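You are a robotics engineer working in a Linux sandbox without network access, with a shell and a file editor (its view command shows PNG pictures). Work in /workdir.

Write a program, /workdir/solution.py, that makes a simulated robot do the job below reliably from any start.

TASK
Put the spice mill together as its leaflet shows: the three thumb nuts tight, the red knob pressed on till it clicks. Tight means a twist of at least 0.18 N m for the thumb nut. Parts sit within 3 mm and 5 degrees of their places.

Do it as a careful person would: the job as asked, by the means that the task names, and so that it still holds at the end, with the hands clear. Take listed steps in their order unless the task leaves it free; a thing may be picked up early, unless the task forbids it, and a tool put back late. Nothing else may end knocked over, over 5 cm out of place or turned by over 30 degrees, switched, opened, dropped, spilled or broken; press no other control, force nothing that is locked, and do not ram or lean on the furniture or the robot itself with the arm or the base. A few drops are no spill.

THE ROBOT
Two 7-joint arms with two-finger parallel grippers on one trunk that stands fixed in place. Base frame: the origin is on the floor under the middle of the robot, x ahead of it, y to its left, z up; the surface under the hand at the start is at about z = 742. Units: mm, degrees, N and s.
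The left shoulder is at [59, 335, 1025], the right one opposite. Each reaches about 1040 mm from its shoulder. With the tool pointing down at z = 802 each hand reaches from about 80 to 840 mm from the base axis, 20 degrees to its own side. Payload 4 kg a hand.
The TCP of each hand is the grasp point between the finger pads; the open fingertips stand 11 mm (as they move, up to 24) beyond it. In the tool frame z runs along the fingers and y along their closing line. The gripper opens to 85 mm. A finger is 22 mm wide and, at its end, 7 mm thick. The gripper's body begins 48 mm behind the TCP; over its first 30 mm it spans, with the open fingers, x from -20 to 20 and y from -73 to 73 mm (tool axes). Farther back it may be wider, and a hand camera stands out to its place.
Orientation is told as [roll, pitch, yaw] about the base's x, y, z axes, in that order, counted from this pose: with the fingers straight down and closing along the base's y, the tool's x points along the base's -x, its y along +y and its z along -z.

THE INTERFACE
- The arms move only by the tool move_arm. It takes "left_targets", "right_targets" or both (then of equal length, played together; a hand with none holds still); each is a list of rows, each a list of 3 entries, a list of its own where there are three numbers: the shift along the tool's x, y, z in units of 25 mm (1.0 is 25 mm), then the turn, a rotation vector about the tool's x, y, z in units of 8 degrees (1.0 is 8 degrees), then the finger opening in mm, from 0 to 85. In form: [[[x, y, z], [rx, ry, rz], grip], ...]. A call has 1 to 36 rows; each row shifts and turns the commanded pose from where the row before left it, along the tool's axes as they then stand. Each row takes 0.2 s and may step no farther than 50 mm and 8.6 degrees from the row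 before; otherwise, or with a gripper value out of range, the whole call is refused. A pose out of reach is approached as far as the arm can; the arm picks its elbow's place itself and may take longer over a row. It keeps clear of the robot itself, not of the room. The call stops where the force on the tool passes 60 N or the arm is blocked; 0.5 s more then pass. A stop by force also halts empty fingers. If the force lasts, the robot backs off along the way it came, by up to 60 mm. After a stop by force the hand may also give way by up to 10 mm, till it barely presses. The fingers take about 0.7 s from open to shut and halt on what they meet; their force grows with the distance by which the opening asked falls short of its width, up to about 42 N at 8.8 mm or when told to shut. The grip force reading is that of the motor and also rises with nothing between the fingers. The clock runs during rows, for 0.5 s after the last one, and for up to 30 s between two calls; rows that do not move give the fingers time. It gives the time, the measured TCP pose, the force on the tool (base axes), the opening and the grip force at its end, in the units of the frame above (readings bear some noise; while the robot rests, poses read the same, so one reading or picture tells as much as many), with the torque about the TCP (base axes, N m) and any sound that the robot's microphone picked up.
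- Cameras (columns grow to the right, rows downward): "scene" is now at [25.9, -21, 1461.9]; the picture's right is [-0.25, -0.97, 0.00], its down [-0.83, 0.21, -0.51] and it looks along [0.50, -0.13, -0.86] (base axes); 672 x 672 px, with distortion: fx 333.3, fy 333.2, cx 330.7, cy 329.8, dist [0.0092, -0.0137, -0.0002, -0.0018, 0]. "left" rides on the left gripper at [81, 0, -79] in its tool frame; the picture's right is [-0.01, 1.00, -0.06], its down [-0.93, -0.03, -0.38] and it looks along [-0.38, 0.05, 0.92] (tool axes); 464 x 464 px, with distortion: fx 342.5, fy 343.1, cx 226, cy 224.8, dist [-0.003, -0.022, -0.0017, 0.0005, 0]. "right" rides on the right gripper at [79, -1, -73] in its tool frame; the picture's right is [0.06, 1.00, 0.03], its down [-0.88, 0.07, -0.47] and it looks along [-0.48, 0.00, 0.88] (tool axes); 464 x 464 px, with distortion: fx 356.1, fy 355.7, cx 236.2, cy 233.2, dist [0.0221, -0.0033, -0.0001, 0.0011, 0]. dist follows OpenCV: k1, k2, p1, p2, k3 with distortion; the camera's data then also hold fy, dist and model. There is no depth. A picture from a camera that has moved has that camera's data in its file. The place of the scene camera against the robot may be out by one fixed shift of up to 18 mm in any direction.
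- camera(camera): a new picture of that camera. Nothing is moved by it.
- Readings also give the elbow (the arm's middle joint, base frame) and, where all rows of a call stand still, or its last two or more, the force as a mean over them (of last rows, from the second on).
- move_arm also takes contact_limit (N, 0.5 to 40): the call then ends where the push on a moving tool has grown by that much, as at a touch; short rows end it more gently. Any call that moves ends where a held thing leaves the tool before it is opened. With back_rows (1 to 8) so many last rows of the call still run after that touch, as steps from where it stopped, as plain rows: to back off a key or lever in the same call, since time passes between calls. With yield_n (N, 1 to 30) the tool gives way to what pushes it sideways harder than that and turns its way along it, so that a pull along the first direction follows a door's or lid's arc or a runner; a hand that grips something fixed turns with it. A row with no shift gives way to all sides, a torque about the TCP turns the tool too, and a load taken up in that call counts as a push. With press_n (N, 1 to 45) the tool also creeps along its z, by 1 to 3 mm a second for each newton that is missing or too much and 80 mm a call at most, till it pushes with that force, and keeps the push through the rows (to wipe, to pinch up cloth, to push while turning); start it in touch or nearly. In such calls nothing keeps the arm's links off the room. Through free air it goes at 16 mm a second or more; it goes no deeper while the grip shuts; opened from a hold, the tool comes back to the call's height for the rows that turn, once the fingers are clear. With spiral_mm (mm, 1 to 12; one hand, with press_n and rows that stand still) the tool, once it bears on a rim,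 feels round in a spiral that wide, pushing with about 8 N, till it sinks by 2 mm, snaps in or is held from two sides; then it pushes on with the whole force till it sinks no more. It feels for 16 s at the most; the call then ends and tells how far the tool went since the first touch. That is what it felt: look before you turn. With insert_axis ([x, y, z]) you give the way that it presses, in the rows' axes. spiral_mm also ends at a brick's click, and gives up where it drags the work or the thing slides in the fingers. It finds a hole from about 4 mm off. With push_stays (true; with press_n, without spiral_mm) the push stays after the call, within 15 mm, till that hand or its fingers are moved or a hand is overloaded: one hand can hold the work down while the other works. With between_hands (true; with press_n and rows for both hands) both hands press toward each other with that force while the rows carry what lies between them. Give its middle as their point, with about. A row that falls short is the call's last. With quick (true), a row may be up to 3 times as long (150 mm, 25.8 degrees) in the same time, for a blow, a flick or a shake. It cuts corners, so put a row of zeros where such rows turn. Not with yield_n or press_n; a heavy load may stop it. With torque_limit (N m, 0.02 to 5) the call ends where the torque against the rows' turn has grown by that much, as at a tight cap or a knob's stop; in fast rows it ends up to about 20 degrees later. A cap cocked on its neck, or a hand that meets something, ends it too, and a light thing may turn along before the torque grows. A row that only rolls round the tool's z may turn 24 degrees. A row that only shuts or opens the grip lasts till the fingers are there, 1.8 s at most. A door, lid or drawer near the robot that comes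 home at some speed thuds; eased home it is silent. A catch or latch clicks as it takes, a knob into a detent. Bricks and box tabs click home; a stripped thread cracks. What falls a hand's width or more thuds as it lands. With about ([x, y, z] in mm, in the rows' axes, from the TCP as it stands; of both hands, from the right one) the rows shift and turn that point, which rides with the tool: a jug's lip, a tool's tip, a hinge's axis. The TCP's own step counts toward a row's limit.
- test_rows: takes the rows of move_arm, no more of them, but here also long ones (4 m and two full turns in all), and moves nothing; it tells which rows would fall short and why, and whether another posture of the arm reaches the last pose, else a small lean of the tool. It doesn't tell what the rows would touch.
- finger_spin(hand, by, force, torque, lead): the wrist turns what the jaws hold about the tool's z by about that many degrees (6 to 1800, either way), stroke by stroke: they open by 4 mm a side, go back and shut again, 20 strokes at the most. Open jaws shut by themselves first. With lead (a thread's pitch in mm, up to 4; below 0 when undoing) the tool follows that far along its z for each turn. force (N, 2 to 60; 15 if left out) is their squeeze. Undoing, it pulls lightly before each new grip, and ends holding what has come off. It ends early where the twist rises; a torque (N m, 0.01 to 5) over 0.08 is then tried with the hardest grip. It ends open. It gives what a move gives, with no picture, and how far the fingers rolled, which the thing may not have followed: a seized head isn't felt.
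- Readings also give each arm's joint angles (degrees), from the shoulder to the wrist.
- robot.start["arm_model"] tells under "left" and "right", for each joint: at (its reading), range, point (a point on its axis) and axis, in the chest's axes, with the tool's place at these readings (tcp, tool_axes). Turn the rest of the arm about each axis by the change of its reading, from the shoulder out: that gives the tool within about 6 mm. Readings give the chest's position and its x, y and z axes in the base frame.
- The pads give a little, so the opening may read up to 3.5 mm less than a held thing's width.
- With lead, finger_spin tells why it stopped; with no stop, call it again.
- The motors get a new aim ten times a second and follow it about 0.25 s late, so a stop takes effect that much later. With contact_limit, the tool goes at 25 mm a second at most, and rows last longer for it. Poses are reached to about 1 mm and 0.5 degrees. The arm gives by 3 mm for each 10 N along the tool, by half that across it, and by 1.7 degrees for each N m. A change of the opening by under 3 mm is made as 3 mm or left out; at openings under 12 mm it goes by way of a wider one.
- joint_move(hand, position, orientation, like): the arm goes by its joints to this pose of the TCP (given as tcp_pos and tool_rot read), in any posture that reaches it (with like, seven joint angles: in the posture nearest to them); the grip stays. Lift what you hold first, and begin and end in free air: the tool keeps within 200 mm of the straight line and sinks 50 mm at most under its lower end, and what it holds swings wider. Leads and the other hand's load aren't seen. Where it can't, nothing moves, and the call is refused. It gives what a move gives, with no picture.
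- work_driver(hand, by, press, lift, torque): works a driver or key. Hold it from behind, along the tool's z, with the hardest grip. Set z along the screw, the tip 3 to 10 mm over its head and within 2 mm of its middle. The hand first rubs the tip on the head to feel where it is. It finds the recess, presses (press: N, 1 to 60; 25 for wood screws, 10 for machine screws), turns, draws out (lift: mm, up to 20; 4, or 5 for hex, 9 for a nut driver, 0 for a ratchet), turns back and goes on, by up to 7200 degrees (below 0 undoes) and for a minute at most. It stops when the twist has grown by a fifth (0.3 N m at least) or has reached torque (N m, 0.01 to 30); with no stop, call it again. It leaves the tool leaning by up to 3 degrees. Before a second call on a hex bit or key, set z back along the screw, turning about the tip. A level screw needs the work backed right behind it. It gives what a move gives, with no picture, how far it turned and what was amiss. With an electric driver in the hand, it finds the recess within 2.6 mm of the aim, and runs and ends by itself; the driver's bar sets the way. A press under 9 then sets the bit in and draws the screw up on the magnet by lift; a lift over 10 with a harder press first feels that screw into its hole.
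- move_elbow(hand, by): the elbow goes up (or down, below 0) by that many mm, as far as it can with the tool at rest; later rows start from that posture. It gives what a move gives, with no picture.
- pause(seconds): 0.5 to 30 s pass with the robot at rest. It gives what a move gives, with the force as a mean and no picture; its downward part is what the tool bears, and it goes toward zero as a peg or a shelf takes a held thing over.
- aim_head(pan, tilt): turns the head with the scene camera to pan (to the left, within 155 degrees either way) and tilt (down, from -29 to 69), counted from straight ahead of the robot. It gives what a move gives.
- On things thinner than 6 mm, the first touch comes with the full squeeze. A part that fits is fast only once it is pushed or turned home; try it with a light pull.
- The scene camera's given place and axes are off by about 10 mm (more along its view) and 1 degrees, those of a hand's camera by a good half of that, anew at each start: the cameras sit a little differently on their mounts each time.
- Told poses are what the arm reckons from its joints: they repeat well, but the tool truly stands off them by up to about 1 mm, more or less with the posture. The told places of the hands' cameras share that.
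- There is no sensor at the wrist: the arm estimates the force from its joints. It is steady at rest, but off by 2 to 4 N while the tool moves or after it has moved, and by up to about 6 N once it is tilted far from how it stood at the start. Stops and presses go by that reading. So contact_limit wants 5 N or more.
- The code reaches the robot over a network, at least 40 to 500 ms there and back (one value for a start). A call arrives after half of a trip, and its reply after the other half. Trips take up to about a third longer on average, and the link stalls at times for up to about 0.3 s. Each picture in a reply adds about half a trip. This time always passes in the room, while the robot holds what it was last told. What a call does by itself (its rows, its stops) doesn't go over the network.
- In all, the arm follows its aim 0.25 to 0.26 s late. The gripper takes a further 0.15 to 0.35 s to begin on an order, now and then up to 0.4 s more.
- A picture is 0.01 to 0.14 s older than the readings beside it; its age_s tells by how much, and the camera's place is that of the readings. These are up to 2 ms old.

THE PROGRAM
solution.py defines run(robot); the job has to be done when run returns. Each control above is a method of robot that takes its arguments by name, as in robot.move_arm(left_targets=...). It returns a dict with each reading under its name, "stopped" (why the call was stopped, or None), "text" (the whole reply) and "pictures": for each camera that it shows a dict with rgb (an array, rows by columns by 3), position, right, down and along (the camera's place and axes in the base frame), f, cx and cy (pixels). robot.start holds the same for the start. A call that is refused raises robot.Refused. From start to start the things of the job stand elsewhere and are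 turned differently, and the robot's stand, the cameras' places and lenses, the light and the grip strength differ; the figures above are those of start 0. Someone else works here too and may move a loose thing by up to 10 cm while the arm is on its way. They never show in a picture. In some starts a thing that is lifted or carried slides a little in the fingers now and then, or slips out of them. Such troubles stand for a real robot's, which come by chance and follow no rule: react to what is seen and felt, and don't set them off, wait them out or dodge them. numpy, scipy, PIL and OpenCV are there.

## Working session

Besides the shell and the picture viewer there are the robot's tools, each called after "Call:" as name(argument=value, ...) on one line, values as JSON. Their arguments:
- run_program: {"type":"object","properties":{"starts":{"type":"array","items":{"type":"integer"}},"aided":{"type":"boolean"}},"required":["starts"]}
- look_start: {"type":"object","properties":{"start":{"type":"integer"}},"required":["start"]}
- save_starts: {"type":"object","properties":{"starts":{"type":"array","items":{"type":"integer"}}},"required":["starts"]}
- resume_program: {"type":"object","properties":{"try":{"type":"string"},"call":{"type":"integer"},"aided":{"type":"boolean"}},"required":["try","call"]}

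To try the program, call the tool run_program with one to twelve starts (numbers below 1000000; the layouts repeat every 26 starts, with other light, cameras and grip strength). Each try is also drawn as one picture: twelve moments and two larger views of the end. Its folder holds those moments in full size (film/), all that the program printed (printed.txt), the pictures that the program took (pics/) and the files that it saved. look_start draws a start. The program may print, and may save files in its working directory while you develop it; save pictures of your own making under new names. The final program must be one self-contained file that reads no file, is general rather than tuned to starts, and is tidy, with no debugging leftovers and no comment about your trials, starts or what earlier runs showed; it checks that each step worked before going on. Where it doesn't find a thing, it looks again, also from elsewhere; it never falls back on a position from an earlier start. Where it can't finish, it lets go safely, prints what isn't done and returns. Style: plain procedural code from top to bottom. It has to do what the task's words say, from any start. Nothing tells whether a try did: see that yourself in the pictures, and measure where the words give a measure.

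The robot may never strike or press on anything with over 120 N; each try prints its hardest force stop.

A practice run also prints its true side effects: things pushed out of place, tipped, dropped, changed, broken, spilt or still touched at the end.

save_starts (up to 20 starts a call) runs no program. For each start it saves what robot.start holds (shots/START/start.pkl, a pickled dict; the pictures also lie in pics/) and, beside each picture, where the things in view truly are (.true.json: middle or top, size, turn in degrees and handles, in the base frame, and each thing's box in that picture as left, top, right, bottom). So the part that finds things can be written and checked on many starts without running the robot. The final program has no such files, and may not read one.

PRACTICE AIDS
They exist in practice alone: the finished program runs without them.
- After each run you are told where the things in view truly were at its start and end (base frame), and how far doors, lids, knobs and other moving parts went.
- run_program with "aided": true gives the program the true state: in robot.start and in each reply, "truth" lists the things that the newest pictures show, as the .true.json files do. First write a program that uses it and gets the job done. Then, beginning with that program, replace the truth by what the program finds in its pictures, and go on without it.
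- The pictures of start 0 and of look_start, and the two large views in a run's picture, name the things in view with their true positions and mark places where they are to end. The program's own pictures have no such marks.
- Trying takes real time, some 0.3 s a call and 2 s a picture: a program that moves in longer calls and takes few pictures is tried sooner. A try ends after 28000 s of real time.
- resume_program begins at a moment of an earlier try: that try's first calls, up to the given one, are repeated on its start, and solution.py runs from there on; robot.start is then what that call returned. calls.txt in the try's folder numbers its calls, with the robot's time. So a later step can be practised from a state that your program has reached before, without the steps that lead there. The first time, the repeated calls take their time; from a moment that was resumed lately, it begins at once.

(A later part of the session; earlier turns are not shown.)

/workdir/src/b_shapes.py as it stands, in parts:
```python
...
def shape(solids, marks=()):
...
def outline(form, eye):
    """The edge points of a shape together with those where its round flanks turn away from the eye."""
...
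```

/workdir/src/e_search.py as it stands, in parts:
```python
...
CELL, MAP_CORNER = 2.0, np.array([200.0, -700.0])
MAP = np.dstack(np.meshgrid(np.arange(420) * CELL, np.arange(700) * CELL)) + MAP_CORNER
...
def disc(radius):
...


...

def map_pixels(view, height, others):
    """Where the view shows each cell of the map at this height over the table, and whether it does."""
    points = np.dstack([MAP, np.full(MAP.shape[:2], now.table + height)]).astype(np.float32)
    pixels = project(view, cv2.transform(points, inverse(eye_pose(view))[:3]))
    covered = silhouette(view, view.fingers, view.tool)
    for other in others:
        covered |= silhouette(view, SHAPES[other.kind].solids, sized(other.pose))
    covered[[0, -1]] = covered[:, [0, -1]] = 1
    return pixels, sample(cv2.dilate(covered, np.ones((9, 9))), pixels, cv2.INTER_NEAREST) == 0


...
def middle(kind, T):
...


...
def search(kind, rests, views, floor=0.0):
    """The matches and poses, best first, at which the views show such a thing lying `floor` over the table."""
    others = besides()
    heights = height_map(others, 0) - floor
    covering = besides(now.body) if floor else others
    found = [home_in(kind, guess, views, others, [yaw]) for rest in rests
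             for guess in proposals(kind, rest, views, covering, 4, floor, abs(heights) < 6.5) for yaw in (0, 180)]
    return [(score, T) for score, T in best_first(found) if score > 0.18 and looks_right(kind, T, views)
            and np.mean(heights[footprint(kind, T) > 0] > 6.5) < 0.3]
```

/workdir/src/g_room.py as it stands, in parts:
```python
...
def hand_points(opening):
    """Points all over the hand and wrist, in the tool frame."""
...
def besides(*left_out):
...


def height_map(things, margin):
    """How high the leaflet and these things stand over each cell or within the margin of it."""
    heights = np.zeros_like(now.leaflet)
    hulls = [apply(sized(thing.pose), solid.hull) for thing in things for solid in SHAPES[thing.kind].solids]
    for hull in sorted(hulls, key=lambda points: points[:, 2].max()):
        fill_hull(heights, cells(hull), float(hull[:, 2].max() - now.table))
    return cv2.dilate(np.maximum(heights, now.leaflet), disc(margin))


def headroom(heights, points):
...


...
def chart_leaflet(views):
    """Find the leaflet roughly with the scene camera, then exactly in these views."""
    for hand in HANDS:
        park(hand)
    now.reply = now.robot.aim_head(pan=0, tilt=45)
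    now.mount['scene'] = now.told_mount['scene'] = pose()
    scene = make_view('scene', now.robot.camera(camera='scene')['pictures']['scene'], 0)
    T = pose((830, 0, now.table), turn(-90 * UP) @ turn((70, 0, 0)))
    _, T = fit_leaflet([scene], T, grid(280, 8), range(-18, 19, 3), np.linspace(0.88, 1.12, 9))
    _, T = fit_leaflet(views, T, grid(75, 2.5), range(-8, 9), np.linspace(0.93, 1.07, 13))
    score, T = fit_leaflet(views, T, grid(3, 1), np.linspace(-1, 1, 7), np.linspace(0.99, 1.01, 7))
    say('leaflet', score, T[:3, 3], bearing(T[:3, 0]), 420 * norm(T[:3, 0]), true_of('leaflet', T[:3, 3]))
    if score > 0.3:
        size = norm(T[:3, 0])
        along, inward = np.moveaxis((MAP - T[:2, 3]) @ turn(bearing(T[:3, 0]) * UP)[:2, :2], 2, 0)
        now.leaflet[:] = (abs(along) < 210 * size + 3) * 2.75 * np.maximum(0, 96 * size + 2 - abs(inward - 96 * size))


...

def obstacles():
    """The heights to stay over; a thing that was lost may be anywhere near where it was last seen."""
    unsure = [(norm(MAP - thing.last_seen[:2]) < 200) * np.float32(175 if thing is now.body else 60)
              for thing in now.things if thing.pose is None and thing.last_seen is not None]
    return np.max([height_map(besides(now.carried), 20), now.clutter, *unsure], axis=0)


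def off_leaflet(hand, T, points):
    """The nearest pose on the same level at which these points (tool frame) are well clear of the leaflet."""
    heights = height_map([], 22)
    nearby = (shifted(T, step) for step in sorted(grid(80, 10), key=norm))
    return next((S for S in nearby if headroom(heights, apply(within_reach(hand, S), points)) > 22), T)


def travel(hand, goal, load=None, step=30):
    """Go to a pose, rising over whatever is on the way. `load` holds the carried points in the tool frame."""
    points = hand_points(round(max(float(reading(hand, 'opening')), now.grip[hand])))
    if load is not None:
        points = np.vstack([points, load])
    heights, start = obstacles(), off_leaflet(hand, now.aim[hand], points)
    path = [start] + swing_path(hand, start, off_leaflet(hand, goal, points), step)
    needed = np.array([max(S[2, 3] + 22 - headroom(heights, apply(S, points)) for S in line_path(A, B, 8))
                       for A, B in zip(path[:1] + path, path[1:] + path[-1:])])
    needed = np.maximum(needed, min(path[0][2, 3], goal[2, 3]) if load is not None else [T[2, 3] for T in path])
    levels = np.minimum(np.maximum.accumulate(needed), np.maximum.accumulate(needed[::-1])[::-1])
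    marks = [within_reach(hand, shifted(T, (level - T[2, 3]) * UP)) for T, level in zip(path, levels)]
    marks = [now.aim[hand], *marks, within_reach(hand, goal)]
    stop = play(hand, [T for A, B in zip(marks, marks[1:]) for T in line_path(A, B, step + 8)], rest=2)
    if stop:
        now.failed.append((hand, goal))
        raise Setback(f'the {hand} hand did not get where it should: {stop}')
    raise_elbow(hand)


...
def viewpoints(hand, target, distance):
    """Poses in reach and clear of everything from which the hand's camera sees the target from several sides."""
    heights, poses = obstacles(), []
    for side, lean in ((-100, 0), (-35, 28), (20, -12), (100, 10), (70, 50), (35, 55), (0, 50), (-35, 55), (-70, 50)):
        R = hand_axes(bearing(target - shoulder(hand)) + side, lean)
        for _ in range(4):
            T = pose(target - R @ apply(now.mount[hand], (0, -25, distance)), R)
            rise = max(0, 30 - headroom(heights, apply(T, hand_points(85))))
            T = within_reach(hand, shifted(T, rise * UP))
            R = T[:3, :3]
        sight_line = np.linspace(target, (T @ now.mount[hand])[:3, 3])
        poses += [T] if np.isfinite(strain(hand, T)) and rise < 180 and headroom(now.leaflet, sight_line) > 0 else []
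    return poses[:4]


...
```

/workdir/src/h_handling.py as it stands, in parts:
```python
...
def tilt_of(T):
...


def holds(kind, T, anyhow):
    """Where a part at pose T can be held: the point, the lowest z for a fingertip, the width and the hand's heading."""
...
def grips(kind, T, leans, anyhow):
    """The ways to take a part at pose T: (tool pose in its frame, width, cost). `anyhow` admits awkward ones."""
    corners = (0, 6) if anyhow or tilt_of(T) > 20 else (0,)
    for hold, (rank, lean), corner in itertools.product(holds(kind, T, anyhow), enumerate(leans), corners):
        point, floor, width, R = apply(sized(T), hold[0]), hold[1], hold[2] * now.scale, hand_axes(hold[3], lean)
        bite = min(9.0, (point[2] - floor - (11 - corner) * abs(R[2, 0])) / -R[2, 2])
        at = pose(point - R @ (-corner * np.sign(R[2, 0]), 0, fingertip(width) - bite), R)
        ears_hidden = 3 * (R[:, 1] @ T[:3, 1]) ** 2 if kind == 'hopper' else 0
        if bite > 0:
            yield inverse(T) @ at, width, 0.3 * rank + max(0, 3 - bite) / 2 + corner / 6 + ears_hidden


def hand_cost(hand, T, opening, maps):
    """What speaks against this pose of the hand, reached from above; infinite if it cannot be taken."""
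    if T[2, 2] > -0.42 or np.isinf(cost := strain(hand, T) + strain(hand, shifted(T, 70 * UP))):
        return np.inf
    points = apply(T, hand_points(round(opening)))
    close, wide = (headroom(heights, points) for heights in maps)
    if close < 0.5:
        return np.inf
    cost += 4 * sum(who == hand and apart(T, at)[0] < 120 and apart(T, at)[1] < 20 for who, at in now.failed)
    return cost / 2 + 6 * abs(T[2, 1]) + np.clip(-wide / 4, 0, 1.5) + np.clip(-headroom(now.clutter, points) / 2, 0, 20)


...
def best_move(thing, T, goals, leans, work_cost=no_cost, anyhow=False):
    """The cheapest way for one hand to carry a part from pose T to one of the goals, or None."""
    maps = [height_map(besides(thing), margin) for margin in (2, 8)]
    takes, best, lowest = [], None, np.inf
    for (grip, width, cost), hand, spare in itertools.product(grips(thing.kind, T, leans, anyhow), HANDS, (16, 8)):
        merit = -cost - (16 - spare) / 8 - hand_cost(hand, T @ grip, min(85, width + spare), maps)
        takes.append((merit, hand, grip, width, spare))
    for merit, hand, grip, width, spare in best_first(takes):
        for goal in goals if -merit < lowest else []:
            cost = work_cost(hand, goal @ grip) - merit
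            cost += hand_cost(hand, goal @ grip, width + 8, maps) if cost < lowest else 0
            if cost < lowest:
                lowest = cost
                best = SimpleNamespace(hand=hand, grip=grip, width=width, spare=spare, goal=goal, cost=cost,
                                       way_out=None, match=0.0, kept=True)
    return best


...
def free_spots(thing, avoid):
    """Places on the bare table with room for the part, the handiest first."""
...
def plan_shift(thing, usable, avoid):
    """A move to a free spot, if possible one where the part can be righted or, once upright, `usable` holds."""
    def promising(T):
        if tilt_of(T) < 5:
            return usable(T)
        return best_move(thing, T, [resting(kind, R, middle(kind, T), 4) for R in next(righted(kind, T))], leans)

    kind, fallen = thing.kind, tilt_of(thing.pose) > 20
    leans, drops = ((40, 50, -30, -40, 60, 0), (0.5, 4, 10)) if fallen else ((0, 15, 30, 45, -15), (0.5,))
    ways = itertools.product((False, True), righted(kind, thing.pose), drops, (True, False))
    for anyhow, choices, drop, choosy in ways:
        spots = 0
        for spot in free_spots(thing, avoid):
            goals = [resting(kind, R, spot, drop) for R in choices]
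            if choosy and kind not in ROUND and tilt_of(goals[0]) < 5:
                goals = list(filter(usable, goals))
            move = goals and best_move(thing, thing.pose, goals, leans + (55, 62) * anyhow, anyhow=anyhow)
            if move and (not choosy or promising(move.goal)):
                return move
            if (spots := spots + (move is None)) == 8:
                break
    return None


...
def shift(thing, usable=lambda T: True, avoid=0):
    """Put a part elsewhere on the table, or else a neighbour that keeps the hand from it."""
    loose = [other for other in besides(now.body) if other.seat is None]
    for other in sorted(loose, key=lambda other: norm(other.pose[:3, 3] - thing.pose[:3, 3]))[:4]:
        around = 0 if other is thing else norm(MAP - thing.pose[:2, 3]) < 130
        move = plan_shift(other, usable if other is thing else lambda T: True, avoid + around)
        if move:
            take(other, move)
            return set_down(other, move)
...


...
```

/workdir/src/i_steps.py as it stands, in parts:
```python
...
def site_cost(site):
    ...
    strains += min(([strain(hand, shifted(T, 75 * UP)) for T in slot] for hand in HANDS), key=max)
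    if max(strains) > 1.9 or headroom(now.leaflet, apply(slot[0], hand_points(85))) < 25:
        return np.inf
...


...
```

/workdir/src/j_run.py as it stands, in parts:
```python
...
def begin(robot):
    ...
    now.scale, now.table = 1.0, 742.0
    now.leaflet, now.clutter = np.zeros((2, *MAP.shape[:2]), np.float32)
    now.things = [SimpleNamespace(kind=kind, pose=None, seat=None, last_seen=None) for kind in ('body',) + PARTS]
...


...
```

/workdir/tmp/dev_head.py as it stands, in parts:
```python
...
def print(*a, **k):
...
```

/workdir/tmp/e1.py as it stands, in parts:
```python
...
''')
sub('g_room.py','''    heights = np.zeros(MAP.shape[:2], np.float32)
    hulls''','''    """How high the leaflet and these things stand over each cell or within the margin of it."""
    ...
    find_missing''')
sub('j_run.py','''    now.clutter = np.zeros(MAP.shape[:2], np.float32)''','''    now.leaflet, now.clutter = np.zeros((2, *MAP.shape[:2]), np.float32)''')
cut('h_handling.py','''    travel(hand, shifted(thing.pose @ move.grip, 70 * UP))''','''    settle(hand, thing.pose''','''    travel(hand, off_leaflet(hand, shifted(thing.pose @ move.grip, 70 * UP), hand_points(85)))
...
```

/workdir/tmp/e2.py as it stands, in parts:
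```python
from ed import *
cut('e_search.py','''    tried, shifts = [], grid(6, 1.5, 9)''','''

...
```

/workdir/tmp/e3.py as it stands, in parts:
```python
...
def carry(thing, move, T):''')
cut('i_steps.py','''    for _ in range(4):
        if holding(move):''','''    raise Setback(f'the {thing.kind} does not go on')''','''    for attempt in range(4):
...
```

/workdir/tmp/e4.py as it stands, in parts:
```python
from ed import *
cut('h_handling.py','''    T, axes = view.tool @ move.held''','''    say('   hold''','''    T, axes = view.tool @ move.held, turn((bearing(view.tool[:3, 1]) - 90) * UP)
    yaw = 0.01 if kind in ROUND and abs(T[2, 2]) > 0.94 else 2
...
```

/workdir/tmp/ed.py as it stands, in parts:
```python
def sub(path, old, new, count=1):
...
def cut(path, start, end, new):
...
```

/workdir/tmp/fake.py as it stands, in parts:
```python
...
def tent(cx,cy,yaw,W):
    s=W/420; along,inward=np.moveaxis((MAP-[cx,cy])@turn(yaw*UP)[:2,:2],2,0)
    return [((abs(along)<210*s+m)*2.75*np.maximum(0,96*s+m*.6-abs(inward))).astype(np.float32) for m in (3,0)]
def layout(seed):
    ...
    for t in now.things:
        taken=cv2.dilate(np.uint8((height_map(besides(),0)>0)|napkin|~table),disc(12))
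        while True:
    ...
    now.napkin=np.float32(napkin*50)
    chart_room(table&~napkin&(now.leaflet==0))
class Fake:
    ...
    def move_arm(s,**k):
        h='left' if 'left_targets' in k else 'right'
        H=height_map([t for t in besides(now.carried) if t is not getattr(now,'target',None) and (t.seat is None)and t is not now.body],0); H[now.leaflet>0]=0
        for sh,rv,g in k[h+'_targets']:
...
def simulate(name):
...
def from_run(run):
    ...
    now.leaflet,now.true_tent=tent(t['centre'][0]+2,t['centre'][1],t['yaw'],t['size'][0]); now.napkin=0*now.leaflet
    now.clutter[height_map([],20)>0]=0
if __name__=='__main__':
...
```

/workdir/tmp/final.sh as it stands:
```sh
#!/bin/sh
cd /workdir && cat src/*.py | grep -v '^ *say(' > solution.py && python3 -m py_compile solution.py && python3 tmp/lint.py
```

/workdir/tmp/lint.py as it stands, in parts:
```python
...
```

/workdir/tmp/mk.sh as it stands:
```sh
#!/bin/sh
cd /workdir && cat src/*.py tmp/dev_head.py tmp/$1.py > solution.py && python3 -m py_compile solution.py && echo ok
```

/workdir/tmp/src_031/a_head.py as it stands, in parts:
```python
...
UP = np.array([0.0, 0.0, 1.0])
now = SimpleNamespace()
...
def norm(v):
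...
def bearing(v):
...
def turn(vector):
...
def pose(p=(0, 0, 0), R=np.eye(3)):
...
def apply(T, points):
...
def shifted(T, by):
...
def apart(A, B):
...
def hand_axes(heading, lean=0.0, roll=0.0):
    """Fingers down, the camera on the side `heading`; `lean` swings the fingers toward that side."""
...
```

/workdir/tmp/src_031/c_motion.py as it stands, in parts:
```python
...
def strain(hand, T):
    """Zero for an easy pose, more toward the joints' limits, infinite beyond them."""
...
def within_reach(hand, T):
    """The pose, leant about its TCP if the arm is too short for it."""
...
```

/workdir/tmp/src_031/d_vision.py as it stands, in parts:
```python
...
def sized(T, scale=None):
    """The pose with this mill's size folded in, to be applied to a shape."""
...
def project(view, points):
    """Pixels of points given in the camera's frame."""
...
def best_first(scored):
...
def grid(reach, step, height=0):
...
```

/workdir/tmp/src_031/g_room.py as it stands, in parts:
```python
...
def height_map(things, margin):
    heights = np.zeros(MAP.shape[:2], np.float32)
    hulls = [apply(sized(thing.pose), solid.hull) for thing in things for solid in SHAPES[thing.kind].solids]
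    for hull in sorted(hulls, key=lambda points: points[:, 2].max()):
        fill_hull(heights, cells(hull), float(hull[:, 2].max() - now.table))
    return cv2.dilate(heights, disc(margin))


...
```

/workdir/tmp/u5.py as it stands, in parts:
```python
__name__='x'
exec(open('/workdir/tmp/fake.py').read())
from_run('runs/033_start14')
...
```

```bash
cd /workdir/tmp && cat > e5.py <<'E'
from ed import *
sub('g_room.py','''    """How high the leaflet and these things stand over each cell or within the margin of it."""
    heights = np.zeros_like(now.leaflet)
''','''    heights = np.zeros(MAP.shape[:2], np.float32)
''')
sub('g_room.py','cv2.dilate(np.maximum(heights, now.leaflet), disc(margin))','cv2.dilate(heights, disc(margin))')
cut('g_room.py','''        size = norm(T[:3, 0])
''','''

def obstacles''','''        now.leaflet = T @ pose(R=turn((-70, 0, 0))) @ pose((0, 96, 0))


def leaflet_gaps(points):
    """How far each of the points lies outside the leaflet."""
    x, y, z = np.moveaxis(apply(np.linalg.inv(now.leaflet), points), -1, 0)
    return np.maximum(abs(x) - 210, 0.94 * (abs(y) - 96) + 0.342 * z)


def chart_room(bare):
    """Whatever is neither bare table nor a known thing is in the way; it is taken to rise steeply from its outline."""
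    leaflet = sum(15 * (leaflet_gaps(map_points(height)) < 18) for height in range(0, 345, 15))
    free = (bare | (height_map(besides(), 20) + leaflet > 0)).astype(np.uint8)
    free = cv2.morphologyEx(cv2.morphologyEx(free, cv2.MORPH_CLOSE, disc(4)), cv2.MORPH_OPEN, disc(12))
    slopes = (1 - free) * 15 + 2.7 * cv2.distanceTransform(1 - free, cv2.DIST_L2, 3) * CELL
    now.clutter = np.float32(np.maximum(leaflet, np.minimum(slopes, np.where(MAP[..., 0] > 780, 300, 70))))
''')
cut('g_room.py','''    heights = height_map([], 22)''','''

def travel''','''    nearby = (within_reach(hand, shifted(T, step)) for step in sorted(grid(80, 10), key=norm))
    return next((S for S in nearby if leaflet_gaps(apply(S, points)).min() > 32), T)
''')
sub('g_room.py','headroom(now.leaflet, sight_line) > 0','leaflet_gaps(sight_line).min() > 0')
sub('e_search.py','''def map_pixels(view, height, others):''','''def map_points(height):
    return np.dstack([MAP, np.full(MAP.shape[:2], now.table + height)]).astype(np.float32)


def map_pixels(view, height, others):''')
sub('e_search.py','''    points = np.dstack([MAP, np.full(MAP.shape[:2], now.table + height)]).astype(np.float32)
    pixels = project(view, cv2.transform(points, inverse''','''    pixels = project(view, cv2.transform(map_points(height), inverse''')
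sub('e_search.py','''> 0] > 6.5) < 0.3]''','''> 0] > 6.5) < 0.3 and leaflet_gaps(middle(kind, T)) > 0]''')
sub('j_run.py','''    now.leaflet, now.clutter = np.zeros((2, *MAP.shape[:2]), np.float32)''','''    now.leaflet, now.clutter = pose(), np.zeros(MAP.shape[:2], np.float32)''')
sub('i_steps.py','headroom(now.leaflet, apply(slot[0], hand_points(85))) < 25','leaflet_gaps(apply(slot[0], hand_points(85))).min() < 10')
cut('h_handling.py','''def hand_cost(hand, T, opening, maps):''','''    cost += 4 * sum''','''def hand_cost(hand, T, opening, maps, anyhow=False):
    """What speaks against this pose of the hand, reached from above; infinite if it cannot be taken."""
    if T[2, 2] > -0.42 or np.isinf(cost := strain(hand, T) + strain(hand, shifted(T, 70 * UP))):
        return np.inf
    points = apply(T, hand_points(round(opening)))
    (close, wide), gap = (headroom(heights, points) for heights in maps), leaflet_gaps(points).min()
    if close < 0.5 or gap < (-3 if anyhow else 8):
        return np.inf
    cost += max(0, 15 - gap)
''')
sub('h_handling.py','min(85, width + spare), maps)','min(85, width + spare), maps, anyhow)')
cut('h_handling.py','''    corners = (0, 6) if anyhow''','''        at = pose(point''','''    corners = (0, 6) if anyhow or tilt_of(T) > 20 else (0,)
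    ways = itertools.product(holds(kind, T, anyhow), enumerate(leans), corners, (9, 4) if anyhow else (9,))
    for hold, (rank, lean), corner, bite in ways:
        point, floor, width, R = apply(sized(T), hold[0]), hold[1], hold[2] * now.scale, hand_axes(hold[3], lean)
        bite = min(bite, (point[2] - floor - (11 - corner) * abs(R[2, 0])) / -R[2, 2])
''')
cut('h_handling.py','''    loose = [other for other in besides(now.body)''','''        move = plan_shift''','''    loose = [(-apart(other.pose, thing.pose)[0], other) for other in besides(now.body) if other.seat is None]
    for other in [other for nearness, other in best_first(loose) if nearness > -170]:
        around = 0 if other is thing else norm(MAP - thing.pose[:2, 3]) < 160
''')
E
python3 e5.py; cd ..; python3 - <<'E'
s=open('/workdir/tmp/fake.py').read()
s=s.replace("    return [((abs(along)<210*s+m)*2.75*np.maximum(0,96*s+m*.6-abs(inward))).astype(np.float32) for m in (3,0)]","    return sized(pose((cx,cy,now.table),turn(yaw*UP)),s),((abs(along)<210*s)*2.75*np.maximum(0,96*s-abs(inward))).astype(np.float32)")
s=s.replace("(height_map(besides(),0)>0)|napkin","(height_map(besides(),0)+now.true_tent>0)|napkin").replace("(now.leaflet==0)","(now.true_tent==0)").replace("; H[now.leaflet>0]=0","")
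s=s.replace("now.clutter[height_map([],20)>0]=0","chart_room(now.clutter==0)")
open('/workdir/tmp/fake.py','w').write(s)
E
(python3 tmp/fake.py -v runs/033_start14 > tmp/o1.txt 2>&1 &  python3 tmp/fake.py 1 2 3 4 > tmp/o2.txt 2>&1; wait); grep -v "^  *left\|drawer short" tmp/o1.txt | cut -c1-200 | tail -30; cut -c1-200 tmp/o2.txt | tail -22
```

```text
take drawer right [436.78 201.84 733.73] lean 12.000000539110886 heading -177.03161217636438 cost 0.372527765252297 to [521.66 -96.39 742.72]
take ring left [748.82  -4.47 733.89] lean 28.0000002155154 heading 0.01218158812279397 cost 0.0240139342413128 to [495.01 -46.83 799.6 ]
take cone left [670.17 151.87 733.87] lean 28.0000002155154 heading 45.00637871201087 cost 1.5000012755545251 to [495.01 -46.83 800.62]
take sleeve left [887.3  176.89 733.79] lean 62.00000006092941 heading -59.99524910905037 cost 28.061819131373287 to [510.   132.   734.11]
take sleeve right [510.   132.   733.61] lean 28.00000021551537 heading 105.00475094335697 cost 1.5001878130053572 to [495.01 -46.83 829.37]
take hopper right [ 722.7  -360.47  733.35] lean 28.0000002155154 heading 68.03092489023561 cost 0.22446372333774137 to [495.01 -46.83 797.76]
take nut right [ 658.8  -161.49  733.81] lean 0.0036237034220221176 heading 45.00976927300342 cost 1.5000004336475095 to [434.64 -79.3  802.16]
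take nut right [ 654.87 -257.81  733.68] lean 0.0036237034220221176 heading -29.991255820169833 cost 3.7423009378180834e-07 to [555.38 -14.36 802.16]
take cover left [788.86 291.61 734.11] lean 10.000000649881002 heading 0.016590784476351098 cost 0.66825248013083 to [495.01 -46.83 848.71]
take crank right [ 484.07 -413.31  733.6 ] lean 0.0036237034220221176 heading 151.1566448794922 cost 1.2081281825853027 to [495.01 -46.83 868.66]
take nut right [674.39 -16.17 733.85] lean 0.0036237034220221176 heading 75.00691998083809 cost 0.9779456005252394 to [495.01 -46.83 878.48]
   crank -7.218711767669268e-15
take knob left [589.72 132.51 743.16] lean 30.000000198478375 heading 28.693257154257715 cost 2.6040857563428115 to [512.   130.   734.11]
take knob left [512.   130.   733.61] lean 0.0036237034220221176 heading -121.30674181645678 cost 0.2870645050055329 to [567.37  -7.92 875.41]
033_start14 ok 13 dra rin con sle62 sle hop nut nut cov cra nut kno kno rows 2379 9s
1 ok 15 cra dra dra rin con sle hop nut nut cov cra nut nut kno kno rows 2509 6s
2 ok 14 dra45 dra rin con sle hop nut nut cov cra nut nut kno kno rows 2624 7s 
     limit| left [524. 126. 809.] l395 [ 22.  35.   0. 117. -37.   7.  46.] @stack/thread_on/carry/travel [fitting the cone]
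3 ok 15 dra dra rin con sle hop nut nut cov cra cra nut kno kno kno rows 2705 8s
4 ok 14 dra rin con sle hop nut nut nut cov cra nut nut kno kno rows 2637 5s
```

```bash
cd /workdir && (python3 tmp/fake.py $(seq 5 50) > tmp/o1.txt 2>&1 &  python3 tmp/fake.py $(seq 51 96) > tmp/o2.txt 2>&1; wait); cat tmp/o1.txt tmp/o2.txt | grep -c " ok "; cat tmp/o1.txt tmp/o2.txt | grep -B1 "^   \|FAIL\|BUG" | grep -v "^--" | cut -c1-190 | head -100
```

```text
91
7 ok 18 hop rin nut dra45 dra rin con sle hop nut nut nut cov cra nut nut kno kno rows 2896 8s 
     limit| right [ 699. -386.  805.] l476 [ -6.  45.   0. 101. -66.   4. 104.] @click_knob/set_knob/fetch/shift/set_down/carry/travel [pressing the knob on]
9 ok 14 dra rin con sle hop nut nut nut cov cra nut nut kno kno rows 2419 5s 
     limit| right [ 521. -214.  810.] l374 [ 12.  33.   0. 121. -34.   6.  42.] @stack/thread_on/carry/travel [fitting the sleeve]
13 ok 14 cra dra45 dra rin con sle hop nut nut cov cra nut kno50 kno rows 2423 5s 
     limit| right [ 501. -214.  808.] l362 [ 12.  32.   0. 123. -44.   8.  56.] @stack/thread_on/carry/travel [fitting the ring]
15 ok 13 dra dra rin con sle hop nut nut cov cra nut kno kno rows 2337 6s 
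     limit| right [ 617. -219.  840.] l435 [ 12.  35.   0. 109.   3.   8.  -4.] @stack/thread_on/carry/travel [fitting the hopper]
31 ok 14 nut dra rin con sle hop nut nut cov cra nut nut kno50 kno rows 2458 5s 
     limit| left [500. 165. 820.] l347 [  16.   31.    0.  126. -107.    7.  122.] @stack/thread_on/carry/travel [fitting the sleeve]
32 ok 16 kno dra45 dra rin con sle hop nut nut cov cra cra nut nut kno kno rows 2789 15s 
     limit| left [624. 230. 863.] l426 [  9.  33.   0. 111. -32.   6. -92.] @click_knob/set_knob/fetch/shift/take/take/grasp/travel [pressing the knob on]
34 ok 13 dra rin con sle hop nut nut cov cra nut nut kno kno rows 2492 6s 
     limit| right [ 515. -113.  818.] l387 [ 23.  33.   0. 118. -52.   6.  63.] @stack/thread_on/carry/travel [fitting the sleeve] 
     limit| right [ 536. -205.  809.] l373 [ 19.  34.   0. 121.  80.   6. -13.] @click_knob/set_knob/fetch/shift/set_down/carry/travel [pressing the knob on]
41 ok 14 dra rin con sle hop nut nut cov cra cra nut nut kno kno rows 2385 7s 
     limit| left [590. 210. 809.] l422 [ 14.  37.   0. 112.  10.   7.  78.] @click_knob/set_knob/fetch/shift/set_down/carry/travel [pressing the knob on]
53 ok 14 dra rin con sle hop nut nut cov cra nut nut kno kno kno rows 2694 8s 
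     limit| right [549. -80. 808.] l429 [  29.   38.    0.  110.   18.    8. -114.] @click_knob/set_knob/fetch/shift/set_down/carry/travel [pressing the knob on]
58 ok 14 nut dra rin con sle hop nut nut cov cra nut nut kno kno rows 2312 6s 
     limit| right [ 433. -280.  820.] l282 [   3.   24.    0.  138. -111.    7.  128.] @stack/thread_on/carry/travel [fitting the cone]
64 ok 15 dra rin con sle hop nut nut cov cra nut nut kno kno kno kno rows 2708 16s 
     limit| right [549. -78. 804.] l409 [ 32.  39.   0. 114.  98.   7. -41.] @click_knob/set_knob/fetch/shift/set_down/carry/travel [pressing the knob on]
74 ok 16 dra dra rin con sle hop nut nut nut cov cra cra nut nut kno kno rows 2675 7s 
     limit| right [ 588. -304.  913.] l390 [  4.  22.   0. 118.   4.   7. 138.] @click_knob/set_knob/fetch/shift/take/take/grasp/travel [pressing the knob on]
80 ok 15 dra45 dra rin con sle hop nut nut nut cov cra nut nut kno kno rows 2467 6s
81 FAIL pressing the knob on: no hand can get at the knob 10 dra rin con sle hop nut nut cov cra nut rows 2110 15s
85 ok 15 dra45 dra rin con sle hop nut nut cov cra cra nut nut kno kno rows 2690 7s 
     hit napkin| -15 at [807. 353. 768.] @click_knob/set_knob/fetch/shift/take/take/grasp/set_grip [pressing the knob on]
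```

View /workdir/tmp/fk/81.png

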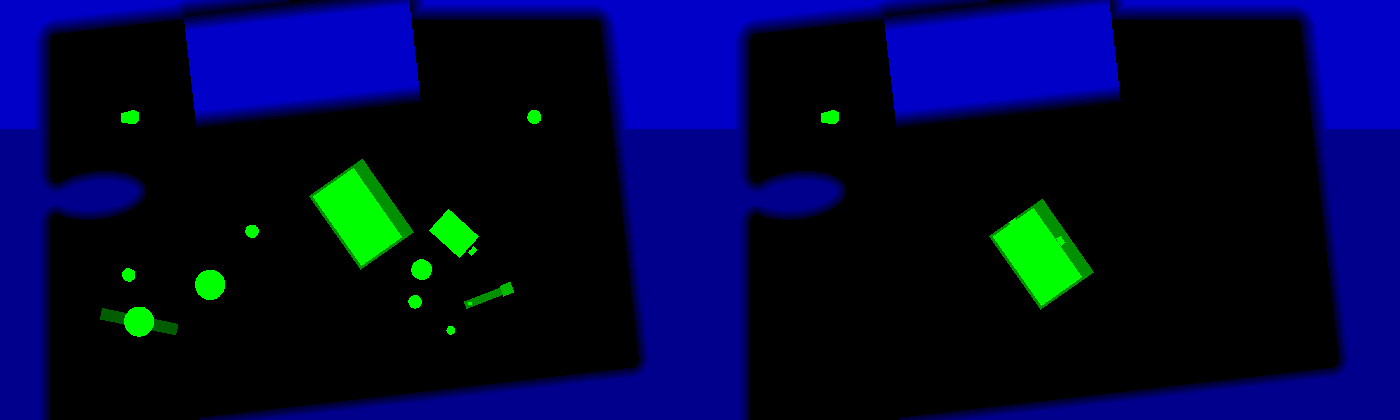

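```bash
cd /workdir && sh tmp/final.sh; sh tmp/mk.sh full
```

```text
unused globals {'run'}
unused in no_cost {'at', 'hand'}
long [] lines 1904
[]
ok
```

```bash
cd /workdir && cat > tmp/u6.py <<'E'
__name__='x'
exec(open('/workdir/tmp/fake.py').read())
layout(81); simulate('81')
k=[t for t in now.things if t.kind=='knob'][0]; print(k.pose[:3,3],k.pose[:3,2])
maps=[height_map(besides(k),m) for m in (2,8)]
for g,w,c in grips('knob',k.pose,(40,50,-30,-40,60,0),True):
    T=k.pose@g; hc=hand_cost('left',T,w+8,maps,True)
    if np.isfinite(hc): print(round(bearing(T[:3,0])),round(180-tilt_of(T)),round(w),round(c,1),round(hc,1))
print([s for s in free_spots(k,0)][:10])
E
python3 tmp/u6.py
```

```text
81 FAIL pressing the knob on: no hand can get at the knob 10 dra rin con sle hop nut nut cov cra nut rows 2110 15s
[802.76 454.49 744.21] [ 0.1  -0.98  0.17]
[array([750., 412.]), array([746., 362.]), array([698., 348.]), array([712., 300.]), array([468., 170.]), array([650., 334.]), array([664., 286.]), array([718., 250.]), array([604., 356.]), array([440., 212.])]
```

```bash
cd /workdir && sed -i 's/leans + (55, 62) \* anyhow/leans + (22, 55, 62) * anyhow/' src/h_handling.py && python3 tmp/fake.py 81 && sh tmp/final.sh && sh tmp/mk.sh full; nohup nice python3 tmp/fake.py $(seq 100 330) > tmp/o1.txt 2>&1 &
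```

```text
81 ok 13 dra rin con sle hop nut nut cov cra nut kno kno kno rows 2540 13s
unused globals {'run'}
unused in no_cost {'hand', 'at'}
long [] lines 1904
[]
ok
```

Call:
run_program(starts=[14,16,13,15,18,17], aided=true)

```text
start 14: the program ran to its end; ended at 1605 s after 599 calls; force stops 0; side effects: none; picture: runs/034_start14/film.png
truly, at the start (base frame, mm): spice mill body middle [500.0, -56.0, 812.0], turned 28.0 degrees; mill drawer middle [429.0, 202.0, 751.0], turned -87.0 degrees; grinding ring middle [749.0, -4.0, 743.0], turned -68.0 degrees; grinding cone middle [670.0, 152.0, 749.0], turned 141.0 degrees; brass hopper middle [722.0, -360.0, 762.0], turned -7.0 degrees; spindle sleeve middle [887.0, 177.0, 754.0], turned 38.0 degrees; hopper cover middle [789.0, 292.0, 743.0], turned -179.0 degrees; crank middle [448.0, -393.0, 745.0], turned 151.0 degrees; thumb nut middle [674.0, -16.0, 741.0], turned -150.0 degrees; thumb nut middle [655.0, -258.0, 741.0], turned -37.0 degrees; thumb nut middle [659.0, -162.0, 741.0], turned -17.0 degrees; crank knob middle [605.0, 141.0, 746.0], turned -152.0 degrees; red napkin middle [657.0, 391.0, 758.0], its own corners [[704.0, 484.0, 735.0], [635.0, 420.0, 734.0], [645.0, 278.0, 734.0], [711.0, 432.0, 734.0]], 17% lying open
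truly, at the end (base frame, mm): spice mill body middle [500.0, -56.0, 812.0], turned 28.0 degrees; mill drawer middle [502.0, -58.0, 759.0], turned 28.0 degrees; brass hopper middle [495.0, -47.0, 825.0], turned 28.0 degrees; hopper cover middle [495.0, -47.0, 857.0], turned 104.0 degrees; crank middle [530.0, -28.0, 880.0], turned 27.0 degrees; thumb nut middle [495.0, -47.0, 886.0], turned -81.0 degrees; thumb nut middle [555.0, -14.0, 809.0], turned 62.0 degrees; thumb nut middle [434.0, -79.0, 809.0], turned 36.0 degrees; crank knob middle [567.0, -9.0, 894.0], turned 128.0 degrees; red napkin middle [657.0, 391.0, 758.0], its own corners [[704.0, 484.0, 735.0], [635.0, 420.0, 734.0], [645.0, 278.0, 734.0], [711.0, 432.0, 734.0]], 17% lying open; spice mill leaflet middle [893.0, -42.0, 857.0], turned -90.0 degrees
The mill is put together: the three nuts are tight and the knob has clicked.

start 16: the program ran to its end; ended at 2179 s after 796 calls; force stops 0; side effects: none; picture: runs/034_start16/film.png
truly, at the start (base frame, mm): spice mill body middle [703.0, -11.0, 821.0], turned 107.0 degrees; mill drawer middle [517.0, 83.0, 765.0], turned -52.0 degrees; grinding ring middle [395.0, -105.0, 757.0], turned -83.0 degrees; grinding cone middle [832.0, 175.0, 763.0], turned -134.0 degrees; brass hopper middle [749.0, -310.0, 775.0], turned 79.0 degrees; spindle sleeve middle [506.0, 291.0, 767.0], turned 143.0 degrees; hopper cover middle [546.0, -88.0, 757.0], turned -132.0 degrees; crank middle [454.0, -366.0, 759.0], turned -43.0 degrees; thumb nut middle [557.0, -204.0, 755.0], turned 73.0 degrees; thumb nut middle [676.0, -237.0, 755.0], turned 143.0 degrees; thumb nut middle [645.0, 144.0, 755.0], turned 43.0 degrees; crank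 knob middle [697.0, 191.0, 760.0], turned -120.0 degrees
truly, at the end (base frame, mm): spice mill body middle [524.0, -72.0, 821.0], turned 108.0 degrees; mill drawer middle [527.0, -71.0, 772.0], turned 108.0 degrees; brass hopper middle [516.0, -74.0, 833.0], turned 108.0 degrees; hopper cover middle [516.0, -75.0, 862.0], turned -172.0 degrees; crank middle [504.0, -39.0, 883.0], turned 107.0 degrees; thumb nut middle [535.0, -135.0, 818.0], turned -98.0 degrees; thumb nut middle [495.0, -14.0, 818.0], turned 61.0 degrees; thumb nut middle [515.0, -75.0, 889.0], turned 139.0 degrees; crank knob middle [493.0, -2.0, 897.0], turned 45.0 degrees; red napkin middle [738.0, 378.0, 773.0], its own corners [[793.0, 466.0, 750.0], [718.0, 410.0, 749.0], [714.0, 267.0, 749.0], [795.0, 413.0, 749.0]], 17% lying open; spice mill leaflet middle [914.0, -140.0, 873.0], turned -97.0 degrees
Setback: the drawer is no longer where it was
Setback: the left hand did not get where it should: stopped in row 11 (left hand): the held thing left the tool; the commanded pose is now the measured one
The mill is put together: the three nuts are tight and the knob has clicked.

start 13: the program ran to its end; ended at 1758 s after 642 calls; force stops 0; side effects: none; picture: runs/034_start13/film.png
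truly, at the start (base frame, mm): spice mill body middle [582.0, -72.0, 814.0], turned 139.0 degrees; mill drawer middle [458.0, 250.0, 755.0], turned 103.0 degrees; grinding ring middle [772.0, 302.0, 747.0], turned -85.0 degrees; grinding cone middle [726.0, -14.0, 753.0], turned -135.0 degrees; brass hopper middle [715.0, -344.0, 766.0], turned 1.0 degrees; spindle sleeve middle [715.0, 243.0, 758.0], turned -57.0 degrees; hopper cover middle [628.0, 110.0, 748.0], turned -21.0 degrees; crank middle [407.0, -178.0, 749.0], turned -171.0 degrees; thumb nut middle [437.0, -29.0, 745.0], turned -28.0 degrees; thumb nut middle [562.0, -366.0, 745.0], turned 96.0 degrees; thumb nut middle [535.0, 80.0, 745.0], turned -59.0 degrees; crank knob middle [644.0, 209.0, 750.0], turned -125.0 degrees; spice mill leaflet middle [895.0, 65.0, 862.0], turned -90.0 degrees; red napkin middle [667.0, 441.0, 763.0], its own corners [[715.0, 533.0, 740.0], [645.0, 470.0, 739.0], [653.0, 328.0, 739.0], [721.0, 480.0, 739.0]], 17% lying open
truly, at the end (base frame, mm): spice mill body middle [582.0, -72.0, 814.0], turned 139.0 degrees; mill drawer middle [584.0, -70.0, 763.0], turned 139.0 degrees; brass hopper middle [575.0, -80.0, 827.0], turned 138.0 degrees; hopper cover middle [575.0, -80.0, 857.0], turned -140.0 degrees; crank middle [546.0, -54.0, 879.0], turned 138.0 degrees; thumb nut middle [625.0, -123.0, 811.0], turned -9.0 degrees; thumb nut middle [575.0, -79.0, 885.0], turned 160.0 degrees; thumb nut middle [526.0, -36.0, 811.0], turned -19.0 degrees; crank knob middle [517.0, -27.0, 893.0], turned -132.0 degrees; red napkin middle [667.0, 441.0, 763.0], its own corners [[715.0, 533.0, 740.0], [645.0, 470.0, 739.0], [653.0, 328.0, 739.0], [721.0, 480.0, 739.0]],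 17% lying open; spice mill leaflet middle [895.0, 65.0, 862.0], turned -90.0 degrees
Setback: the ring is no longer where it was
Setback: the right hand did not get where it should: stopped in row 7 (right hand): the held thing left the tool; the commanded pose is now the measured one
The mill is put together: the three nuts are tight and the knob has clicked.

start 15: the program ran to its end; ended at 370 s after 167 calls; force stops 0; side effects: none; picture: runs/034_start15/film.png
truly, at the start (base frame, mm): spice mill body middle [504.0, -98.0, 822.0], turned -13.0 degrees; mill drawer middle [422.0, -286.0, 761.0], turned 46.0 degrees; grinding ring middle [457.0, -211.0, 753.0], turned -40.0 degrees; grinding cone middle [728.0, -174.0, 759.0], turned -143.0 degrees; brass hopper middle [693.0, -412.0, 771.0], turned -101.0 degrees; spindle sleeve middle [702.0, 73.0, 764.0], turned -150.0 degrees; hopper cover middle [934.0, -19.0, 753.0], turned 81.0 degrees; crank middle [660.0, -600.0, 755.0], turned 155.0 degrees; thumb nut middle [614.0, -195.0, 751.0], turned -172.0 degrees; thumb nut middle [497.0, 107.0, 751.0], turned 123.0 degrees; thumb nut middle [539.0, -333.0, 751.0], turned -141.0 degrees; crank knob middle [728.0, -228.0, 756.0], turned -108.0 degrees; red napkin middle [685.0, 187.0, 768.0], its own corners [[736.0, 277.0, 745.0], [664.0, 218.0, 744.0], [666.0, 75.0, 744.0], [741.0, 225.0, 744.0]], 17% lying open; spice mill leaflet middle [881.0, -283.0, 867.0], turned -89.0 degrees
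truly, at the end (base frame, mm): spice mill body middle [504.0, -98.0, 822.0], turned -13.0 degrees; mill drawer middle [422.0, -286.0, 761.0], turned 46.0 degrees; grinding ring middle [457.0, -211.0, 753.0], turned -40.0 degrees; grinding cone middle [728.0, -174.0, 759.0], turned -143.0 degrees; brass hopper middle [693.0, -412.0, 771.0], turned -101.0 degrees; spindle sleeve middle [702.0, 73.0, 764.0], turned -150.0 degrees; hopper cover middle [934.0, -19.0, 753.0], turned 81.0 degrees; crank middle [660.0, -600.0, 755.0], turned 155.0 degrees; thumb nut middle [614.0, -195.0, 751.0], turned -172.0 degrees; thumb nut middle [497.0, 107.0, 751.0], turned 123.0 degrees; thumb nut middle [539.0, -333.0, 751.0], turned -141.0 degrees; crank knob middle [728.0, -228.0, 756.0], turned -108.0 degrees; red napkin middle [685.0, 187.0, 768.0], its own corners [[736.0, 277.0, 745.0], [664.0, 218.0, 744.0], [666.0, 75.0, 744.0], [741.0, 225.0, 744.0]], 17% lying open; spice mill leaflet middle [881.0, -283.0, 867.0], turned -89.0 degrees
Stopped at making room for the work: the cover is nowhere to be seen. Not done: making room for the work, putting the drawer in, fitting the ring, fitting the cone, fitting the sleeve, fitting the hopper, screwing the first nut on, tightening the first nut, screwing the second nut on, tightening the second nut, fitting the cover, fitting the crank, screwing the top nut on, squaring the crank, tightening the top nut, pressing the knob on, checking that the top nut is still tight

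start 18: the program ran to its end; ended at 1770 s after 695 calls; force stops 0; side effects: none; picture: runs/034_start18/film.png
truly, at the start (base frame, mm): spice mill body middle [657.0, -22.0, 826.0], turned -33.0 degrees; mill drawer middle [587.0, 238.0, 762.0], turned -86.0 degrees; grinding ring middle [636.0, -331.0, 754.0], turned -82.0 degrees; grinding cone middle [700.0, 96.0, 760.0], turned -8.0 degrees; brass hopper middle [687.0, -207.0, 773.0], turned -159.0 degrees; spindle sleeve middle [732.0, 261.0, 765.0], turned -100.0 degrees; hopper cover middle [818.0, 329.0, 754.0], turned -155.0 degrees; crank middle [454.0, 58.0, 756.0], turned -50.0 degrees; thumb nut middle [474.0, -124.0, 751.0], turned -174.0 degrees; thumb nut middle [535.0, -235.0, 751.0], turned -14.0 degrees; thumb nut middle [730.0, 180.0, 751.0], turned -78.0 degrees; crank knob middle [413.0, 232.0, 757.0], turned -83.0 degrees
truly, at the end (base frame, mm): spice mill body middle [501.0, 4.0, 826.0], turned -34.0 degrees; mill drawer middle [499.0, 1.0, 771.0], turned -34.0 degrees; brass hopper middle [507.0, 13.0, 840.0], turned -34.0 degrees; hopper cover middle [508.0, 13.0, 873.0], turned 106.0 degrees; crank middle [541.0, -11.0, 896.0], turned -35.0 degrees; thumb nut middle [566.0, -28.0, 823.0], turned -164.0 degrees; thumb nut middle [448.0, 53.0, 823.0], turned 111.0 degrees; thumb nut middle [507.0, 13.0, 903.0], turned -158.0 degrees; crank knob middle [577.0, -36.0, 911.0], turned 129.0 degrees; red napkin middle [644.0, 448.0, 769.0], its own corners [[687.0, 542.0, 746.0], [620.0, 477.0, 745.0], [635.0, 335.0, 745.0], [696.0, 490.0, 745.0]], 17% lying open; spice mill leaflet middle [900.0, 20.0, 875.0], turned -89.0 degrees
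Setback: the body is not in the fingers
The mill is put together: the three nuts are tight and the knob has clicked.

start 17: the program ran to its end; ended at 2083 s after 797 calls; force stops 0; side effects: none; picture: runs/034_start17/film.png
truly, at the start (base frame, mm): spice mill body middle [616.0, -74.0, 826.0], turned -96.0 degrees; mill drawer middle [666.0, 120.0, 766.0], turned 33.0 degrees; grinding ring middle [535.0, -285.0, 758.0], turned -177.0 degrees; grinding cone middle [582.0, 243.0, 764.0], turned -169.0 degrees; brass hopper middle [619.0, -272.0, 776.0], turned -71.0 degrees; spindle sleeve middle [532.0, 118.0, 769.0], turned 65.0 degrees; hopper cover middle [763.0, -178.0, 758.0], turned -131.0 degrees; crank middle [438.0, -238.0, 760.0], turned 63.0 degrees; thumb nut middle [492.0, -77.0, 756.0], turned -152.0 degrees; thumb nut middle [519.0, -195.0, 756.0], turned -118.0 degrees; thumb nut middle [707.0, 218.0, 756.0], turned 26.0 degrees; crank knob middle [447.0, 103.0, 761.0], turned 110.0 degrees
truly, at the end (base frame, mm): spice mill body middle [616.0, -74.0, 826.0], turned -96.0 degrees; mill drawer middle [613.0, -74.0, 774.0], turned -96.0 degrees; brass hopper middle [626.0, -75.0, 838.0], turned -96.0 degrees; hopper cover middle [626.0, -75.0, 869.0], turned 163.0 degrees; crank middle [621.0, -114.0, 892.0], turned -97.0 degrees; thumb nut middle [626.0, -76.0, 898.0], turned -151.0 degrees; thumb nut middle [633.0, -9.0, 823.0], turned -6.0 degrees; thumb nut middle [619.0, -142.0, 823.0], turned -173.0 degrees; crank knob middle [616.0, -155.0, 905.0], turned 39.0 degrees; red napkin middle [664.0, 393.0, 773.0], its own corners [[710.0, 485.0, 750.0], [641.0, 422.0, 749.0], [652.0, 279.0, 749.0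], [718.0, 433.0, 749.0]], 17% lying open; spice mill leaflet middle [901.0, -40.0, 877.0], turned -89.0 degrees
Setback: the hopper is not in the fingers
Setback: the nut is not in the fingers
Setback: the knob is no longer where it was
The mill is put together: the three nuts are tight and the knob has clicked.
```

```bash
cd /workdir && grep -v "  fit " runs/034_start15/log.txt | cut -c1-330 | head -30; grep -h "leaflet" runs/034*/log.txt | cut -c1-200; grep -c " ok " tmp/o1.txt; grep -v "limit|" tmp/o1.txt | grep -B1 "^   \|FAIL\|BUG" | grep -v "^--" | cut -c1-170 | head -70
```

```text
  35   60    > move_elbow {'hand': 'left', 'by': 19.95517709833075}  [1.5, 1.2, 0.4]
  36   62    > joint_move {'hand': 'left', 'position': [480.0, 520.0, 1022.0], 'orientation': [0.0, 0.0, 180.0], 'like': [-23.72212389963999, 21.889876372272244, 0.0, 83.58150962461576, 0.0, 74.52861404124712, 23.722123899640003]}  [0.6, 0.9, -1.1]
  56  108    > move_elbow {'hand': 'right', 'by': 30.940247877746742}  [-0.5, -0.2, 1.4]
  60  121    > move_elbow {'hand': 'left', 'by': 24.573416234791694}  [-0.3, 0.0, 0.5]
  69  140    > joint_move {'hand': 'left', 'position': [480.0, 520.0, 1023.4668322235046], 'orientation': [0.0, 0.0, 180.0], 'like': [-23.72212389963999, 21.83666209916053, 0.0, 83.38502350478636, 0.0, 74.77831443385082, 23.722123899639996]}  [-0.9, 1.2, 0.4]
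  70  142    > aim_head {'pan': 0, 'tilt': 45}  [0.3, -0.1, 1.1]
  71  144 leaflet 0.45 [ 792.   -240.5   743.47] -88.67 475.88 None
  71  144 finds []
  71  144 checkpoint 01
  71  144 DONE take_stock
  85  196    > move_elbow {'hand': 'left', 'by': 22.45604830549337}  [0.0, 2.6, 1.1]
  86  198    > joint_move {'hand': 'left', 'position': [480.0, 520.0, 1023.4668322235046], 'orientation': [0.0, 0.0, 180.0], 'like': [-23.72212389963999, 21.83666209916053, 0.0, 83.38502350478636, 0.0, 74.77831443385082, 23.722123899639996]}  [0.6, 1.5, -0.5]
  94  212    > move_elbow {'hand': 'right', 'by': 18.422689868334146}  [-0.4, -0.5, 0.2]
  99  219 finds []
 101  233    > move_elbow {'hand': 'right', 'by': 36.12403833868484}  [-1.1, 0.9, 0.4]
 102  235    > joint_move {'hand': 'right', 'position': [480.0, -520.0, 1023.4668322235046], 'orientation': [0.0, 0.0, 180.0], 'like': [-23.72212389963999, 21.83666209916053, 0.0, 83.38502350478636, -0.0, 74.77831443385082, 23.722123899639985]}  [-0.5, 1.1, 0.3]
 114  255    > move_elbow {'hand': 'left', 'by': 22.132207686849824}  [-0.5, 1.2, 0.7]
 117  261    > move_elbow {'hand': 'left', 'by': 44.80756419353361}  [-0.3, 4.3, -0.8]
 118  264    > joint_move {'hand': 'left', 'position': [480.0, 520.0, 1023.4668322235046], 'orientation': [0.0, 0.0, 180.0], 'like': [-23.72212389963999, 21.83666209916053, 0.0, 83.38502350478636, 0.0, 74.77831443385082, 23.722123899639996]}  [-1.6, 2.1, -0.4]
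 130  284 finds []
 132  297    > move_elbow {'hand': 'right', 'by': 26.38491739440269}  [0.1, -0.5, 0.6]
 133  299    > joint_move {'hand': 'right', 'position': [480.0, -520.0, 1023.4668322235046], 'orientation': [0.0, 0.0, 180.0], 'like': [-23.72212389963999, 21.83666209916053, 0.0, 83.38502350478636, -0.0, 74.77831443385082, 23.722123899639985]}  [0.6, 1.1, 0.0]
 147  324    > joint_move {'hand': 'left', 'position': [480.0, 520.0, 1023.4668322235046], 'orientation': [0.0, 0.0, 180.0], 'like': [-23.72212389963999, 21.83666209916053, 0.0, 83.38502350478636, 0.0, 74.77831443385082, 23.722123899639996]}  [-0.6, 0.1, 0.1]
 159  344 finds []
 159  344 PRINT Stopped at making room for the work: the cover is nowhere to be seen. Not done: making room for the work, putting the drawer in, fitting the ring, fitting the cone, fitting the sleeve, fitting the hopper, screwing the first nut on, tightening the first nut, screwing the second nut on, tightening the second nut, f
 163  359    > move_elbow {'hand': 'right', 'by': 22.17740888172648}  [0.3, -0.2, 1.5]
 164  361    > joint_move {'hand': 'right', 'position': [480.0, -520.0, 1023.4668322235046], 'orientation': [0.0, 0.0, 180.0], 'like': [-23.72212389963999, 21.83666209916053, 0.0, 83.38502350478636, -0.0, 74.77831443385082, 23.722123899639985]}  [0.0, 0.4, 0.3]
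 165  363 END mill drawer [ -36.8 -207.4   17.3] 59.0 0
 165  363 END grinding ring [ -19.9 -128.1    9.5] -27.0 0
 165  363 END grinding cone [230.4 -33.2  15.3] -130.0 0
  76  158 leaflet 0.6 [808.    63.   738.49] -89.67 389.24 None
  73  131 leaflet 0.6 [805.   -42.   733.94] -89.0 394.1 None
  71  144 leaflet 0.45 [ 792.   -240.5   743.47] -88.67 475.88 None
  72  127 leaflet 0.59 [ 826.   -131.5   747.89] -96.33 393.48 None
  73  131 leaflet 0.6 [808.5  -40.   748.28] -88.67 410.78 None
  75  136 leaflet 0.59 [807.5   18.   744.11] -88.67 412.15 None
229
189 ok 16 con dra dra rin con sle hop nut nut nut cov cra nut nut kno kno rows 2571 6s 
     hit napkin| -17 at [733. 390. 763.] @click_knob/set_knob/fetch/shift/take/take/grasp/ease [pressing the knob on]
208 ok 16 hop dra dra rin con sle hop nut nut nut cov cra nut62 nut kno kno rows 2861 9s 
     hit napkin| -16 at [740. 234. 773.] @screw_on/set_nut/fetch/shift/set_down/ease [screwing the top nut on] 
     hit napkin| -20 at [740. 234. 769.] @screw_on/set_nut/fetch/shift/set_down/let_go/let_go/set_grip [screwing the top nut on]
309 ok 13 dra dra rin con sle hop nut nut cov cra nut kno kno rows 2456 6s 
310 FAIL pressing the knob on: no hand can get at the knob 13 cov cra dra rin con sle hop nut nut cov cra nut nut rows 2311 17s
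314 ok 14 cra dra rin con sle hop nut nut cov cra nut nut kno kno rows 2404 5s
315 FAIL pressing the knob on: no hand can get at the knob 14 dra dra rin con sle hop nut nut nut cov cov cra nut nut rows 2328 19s
```

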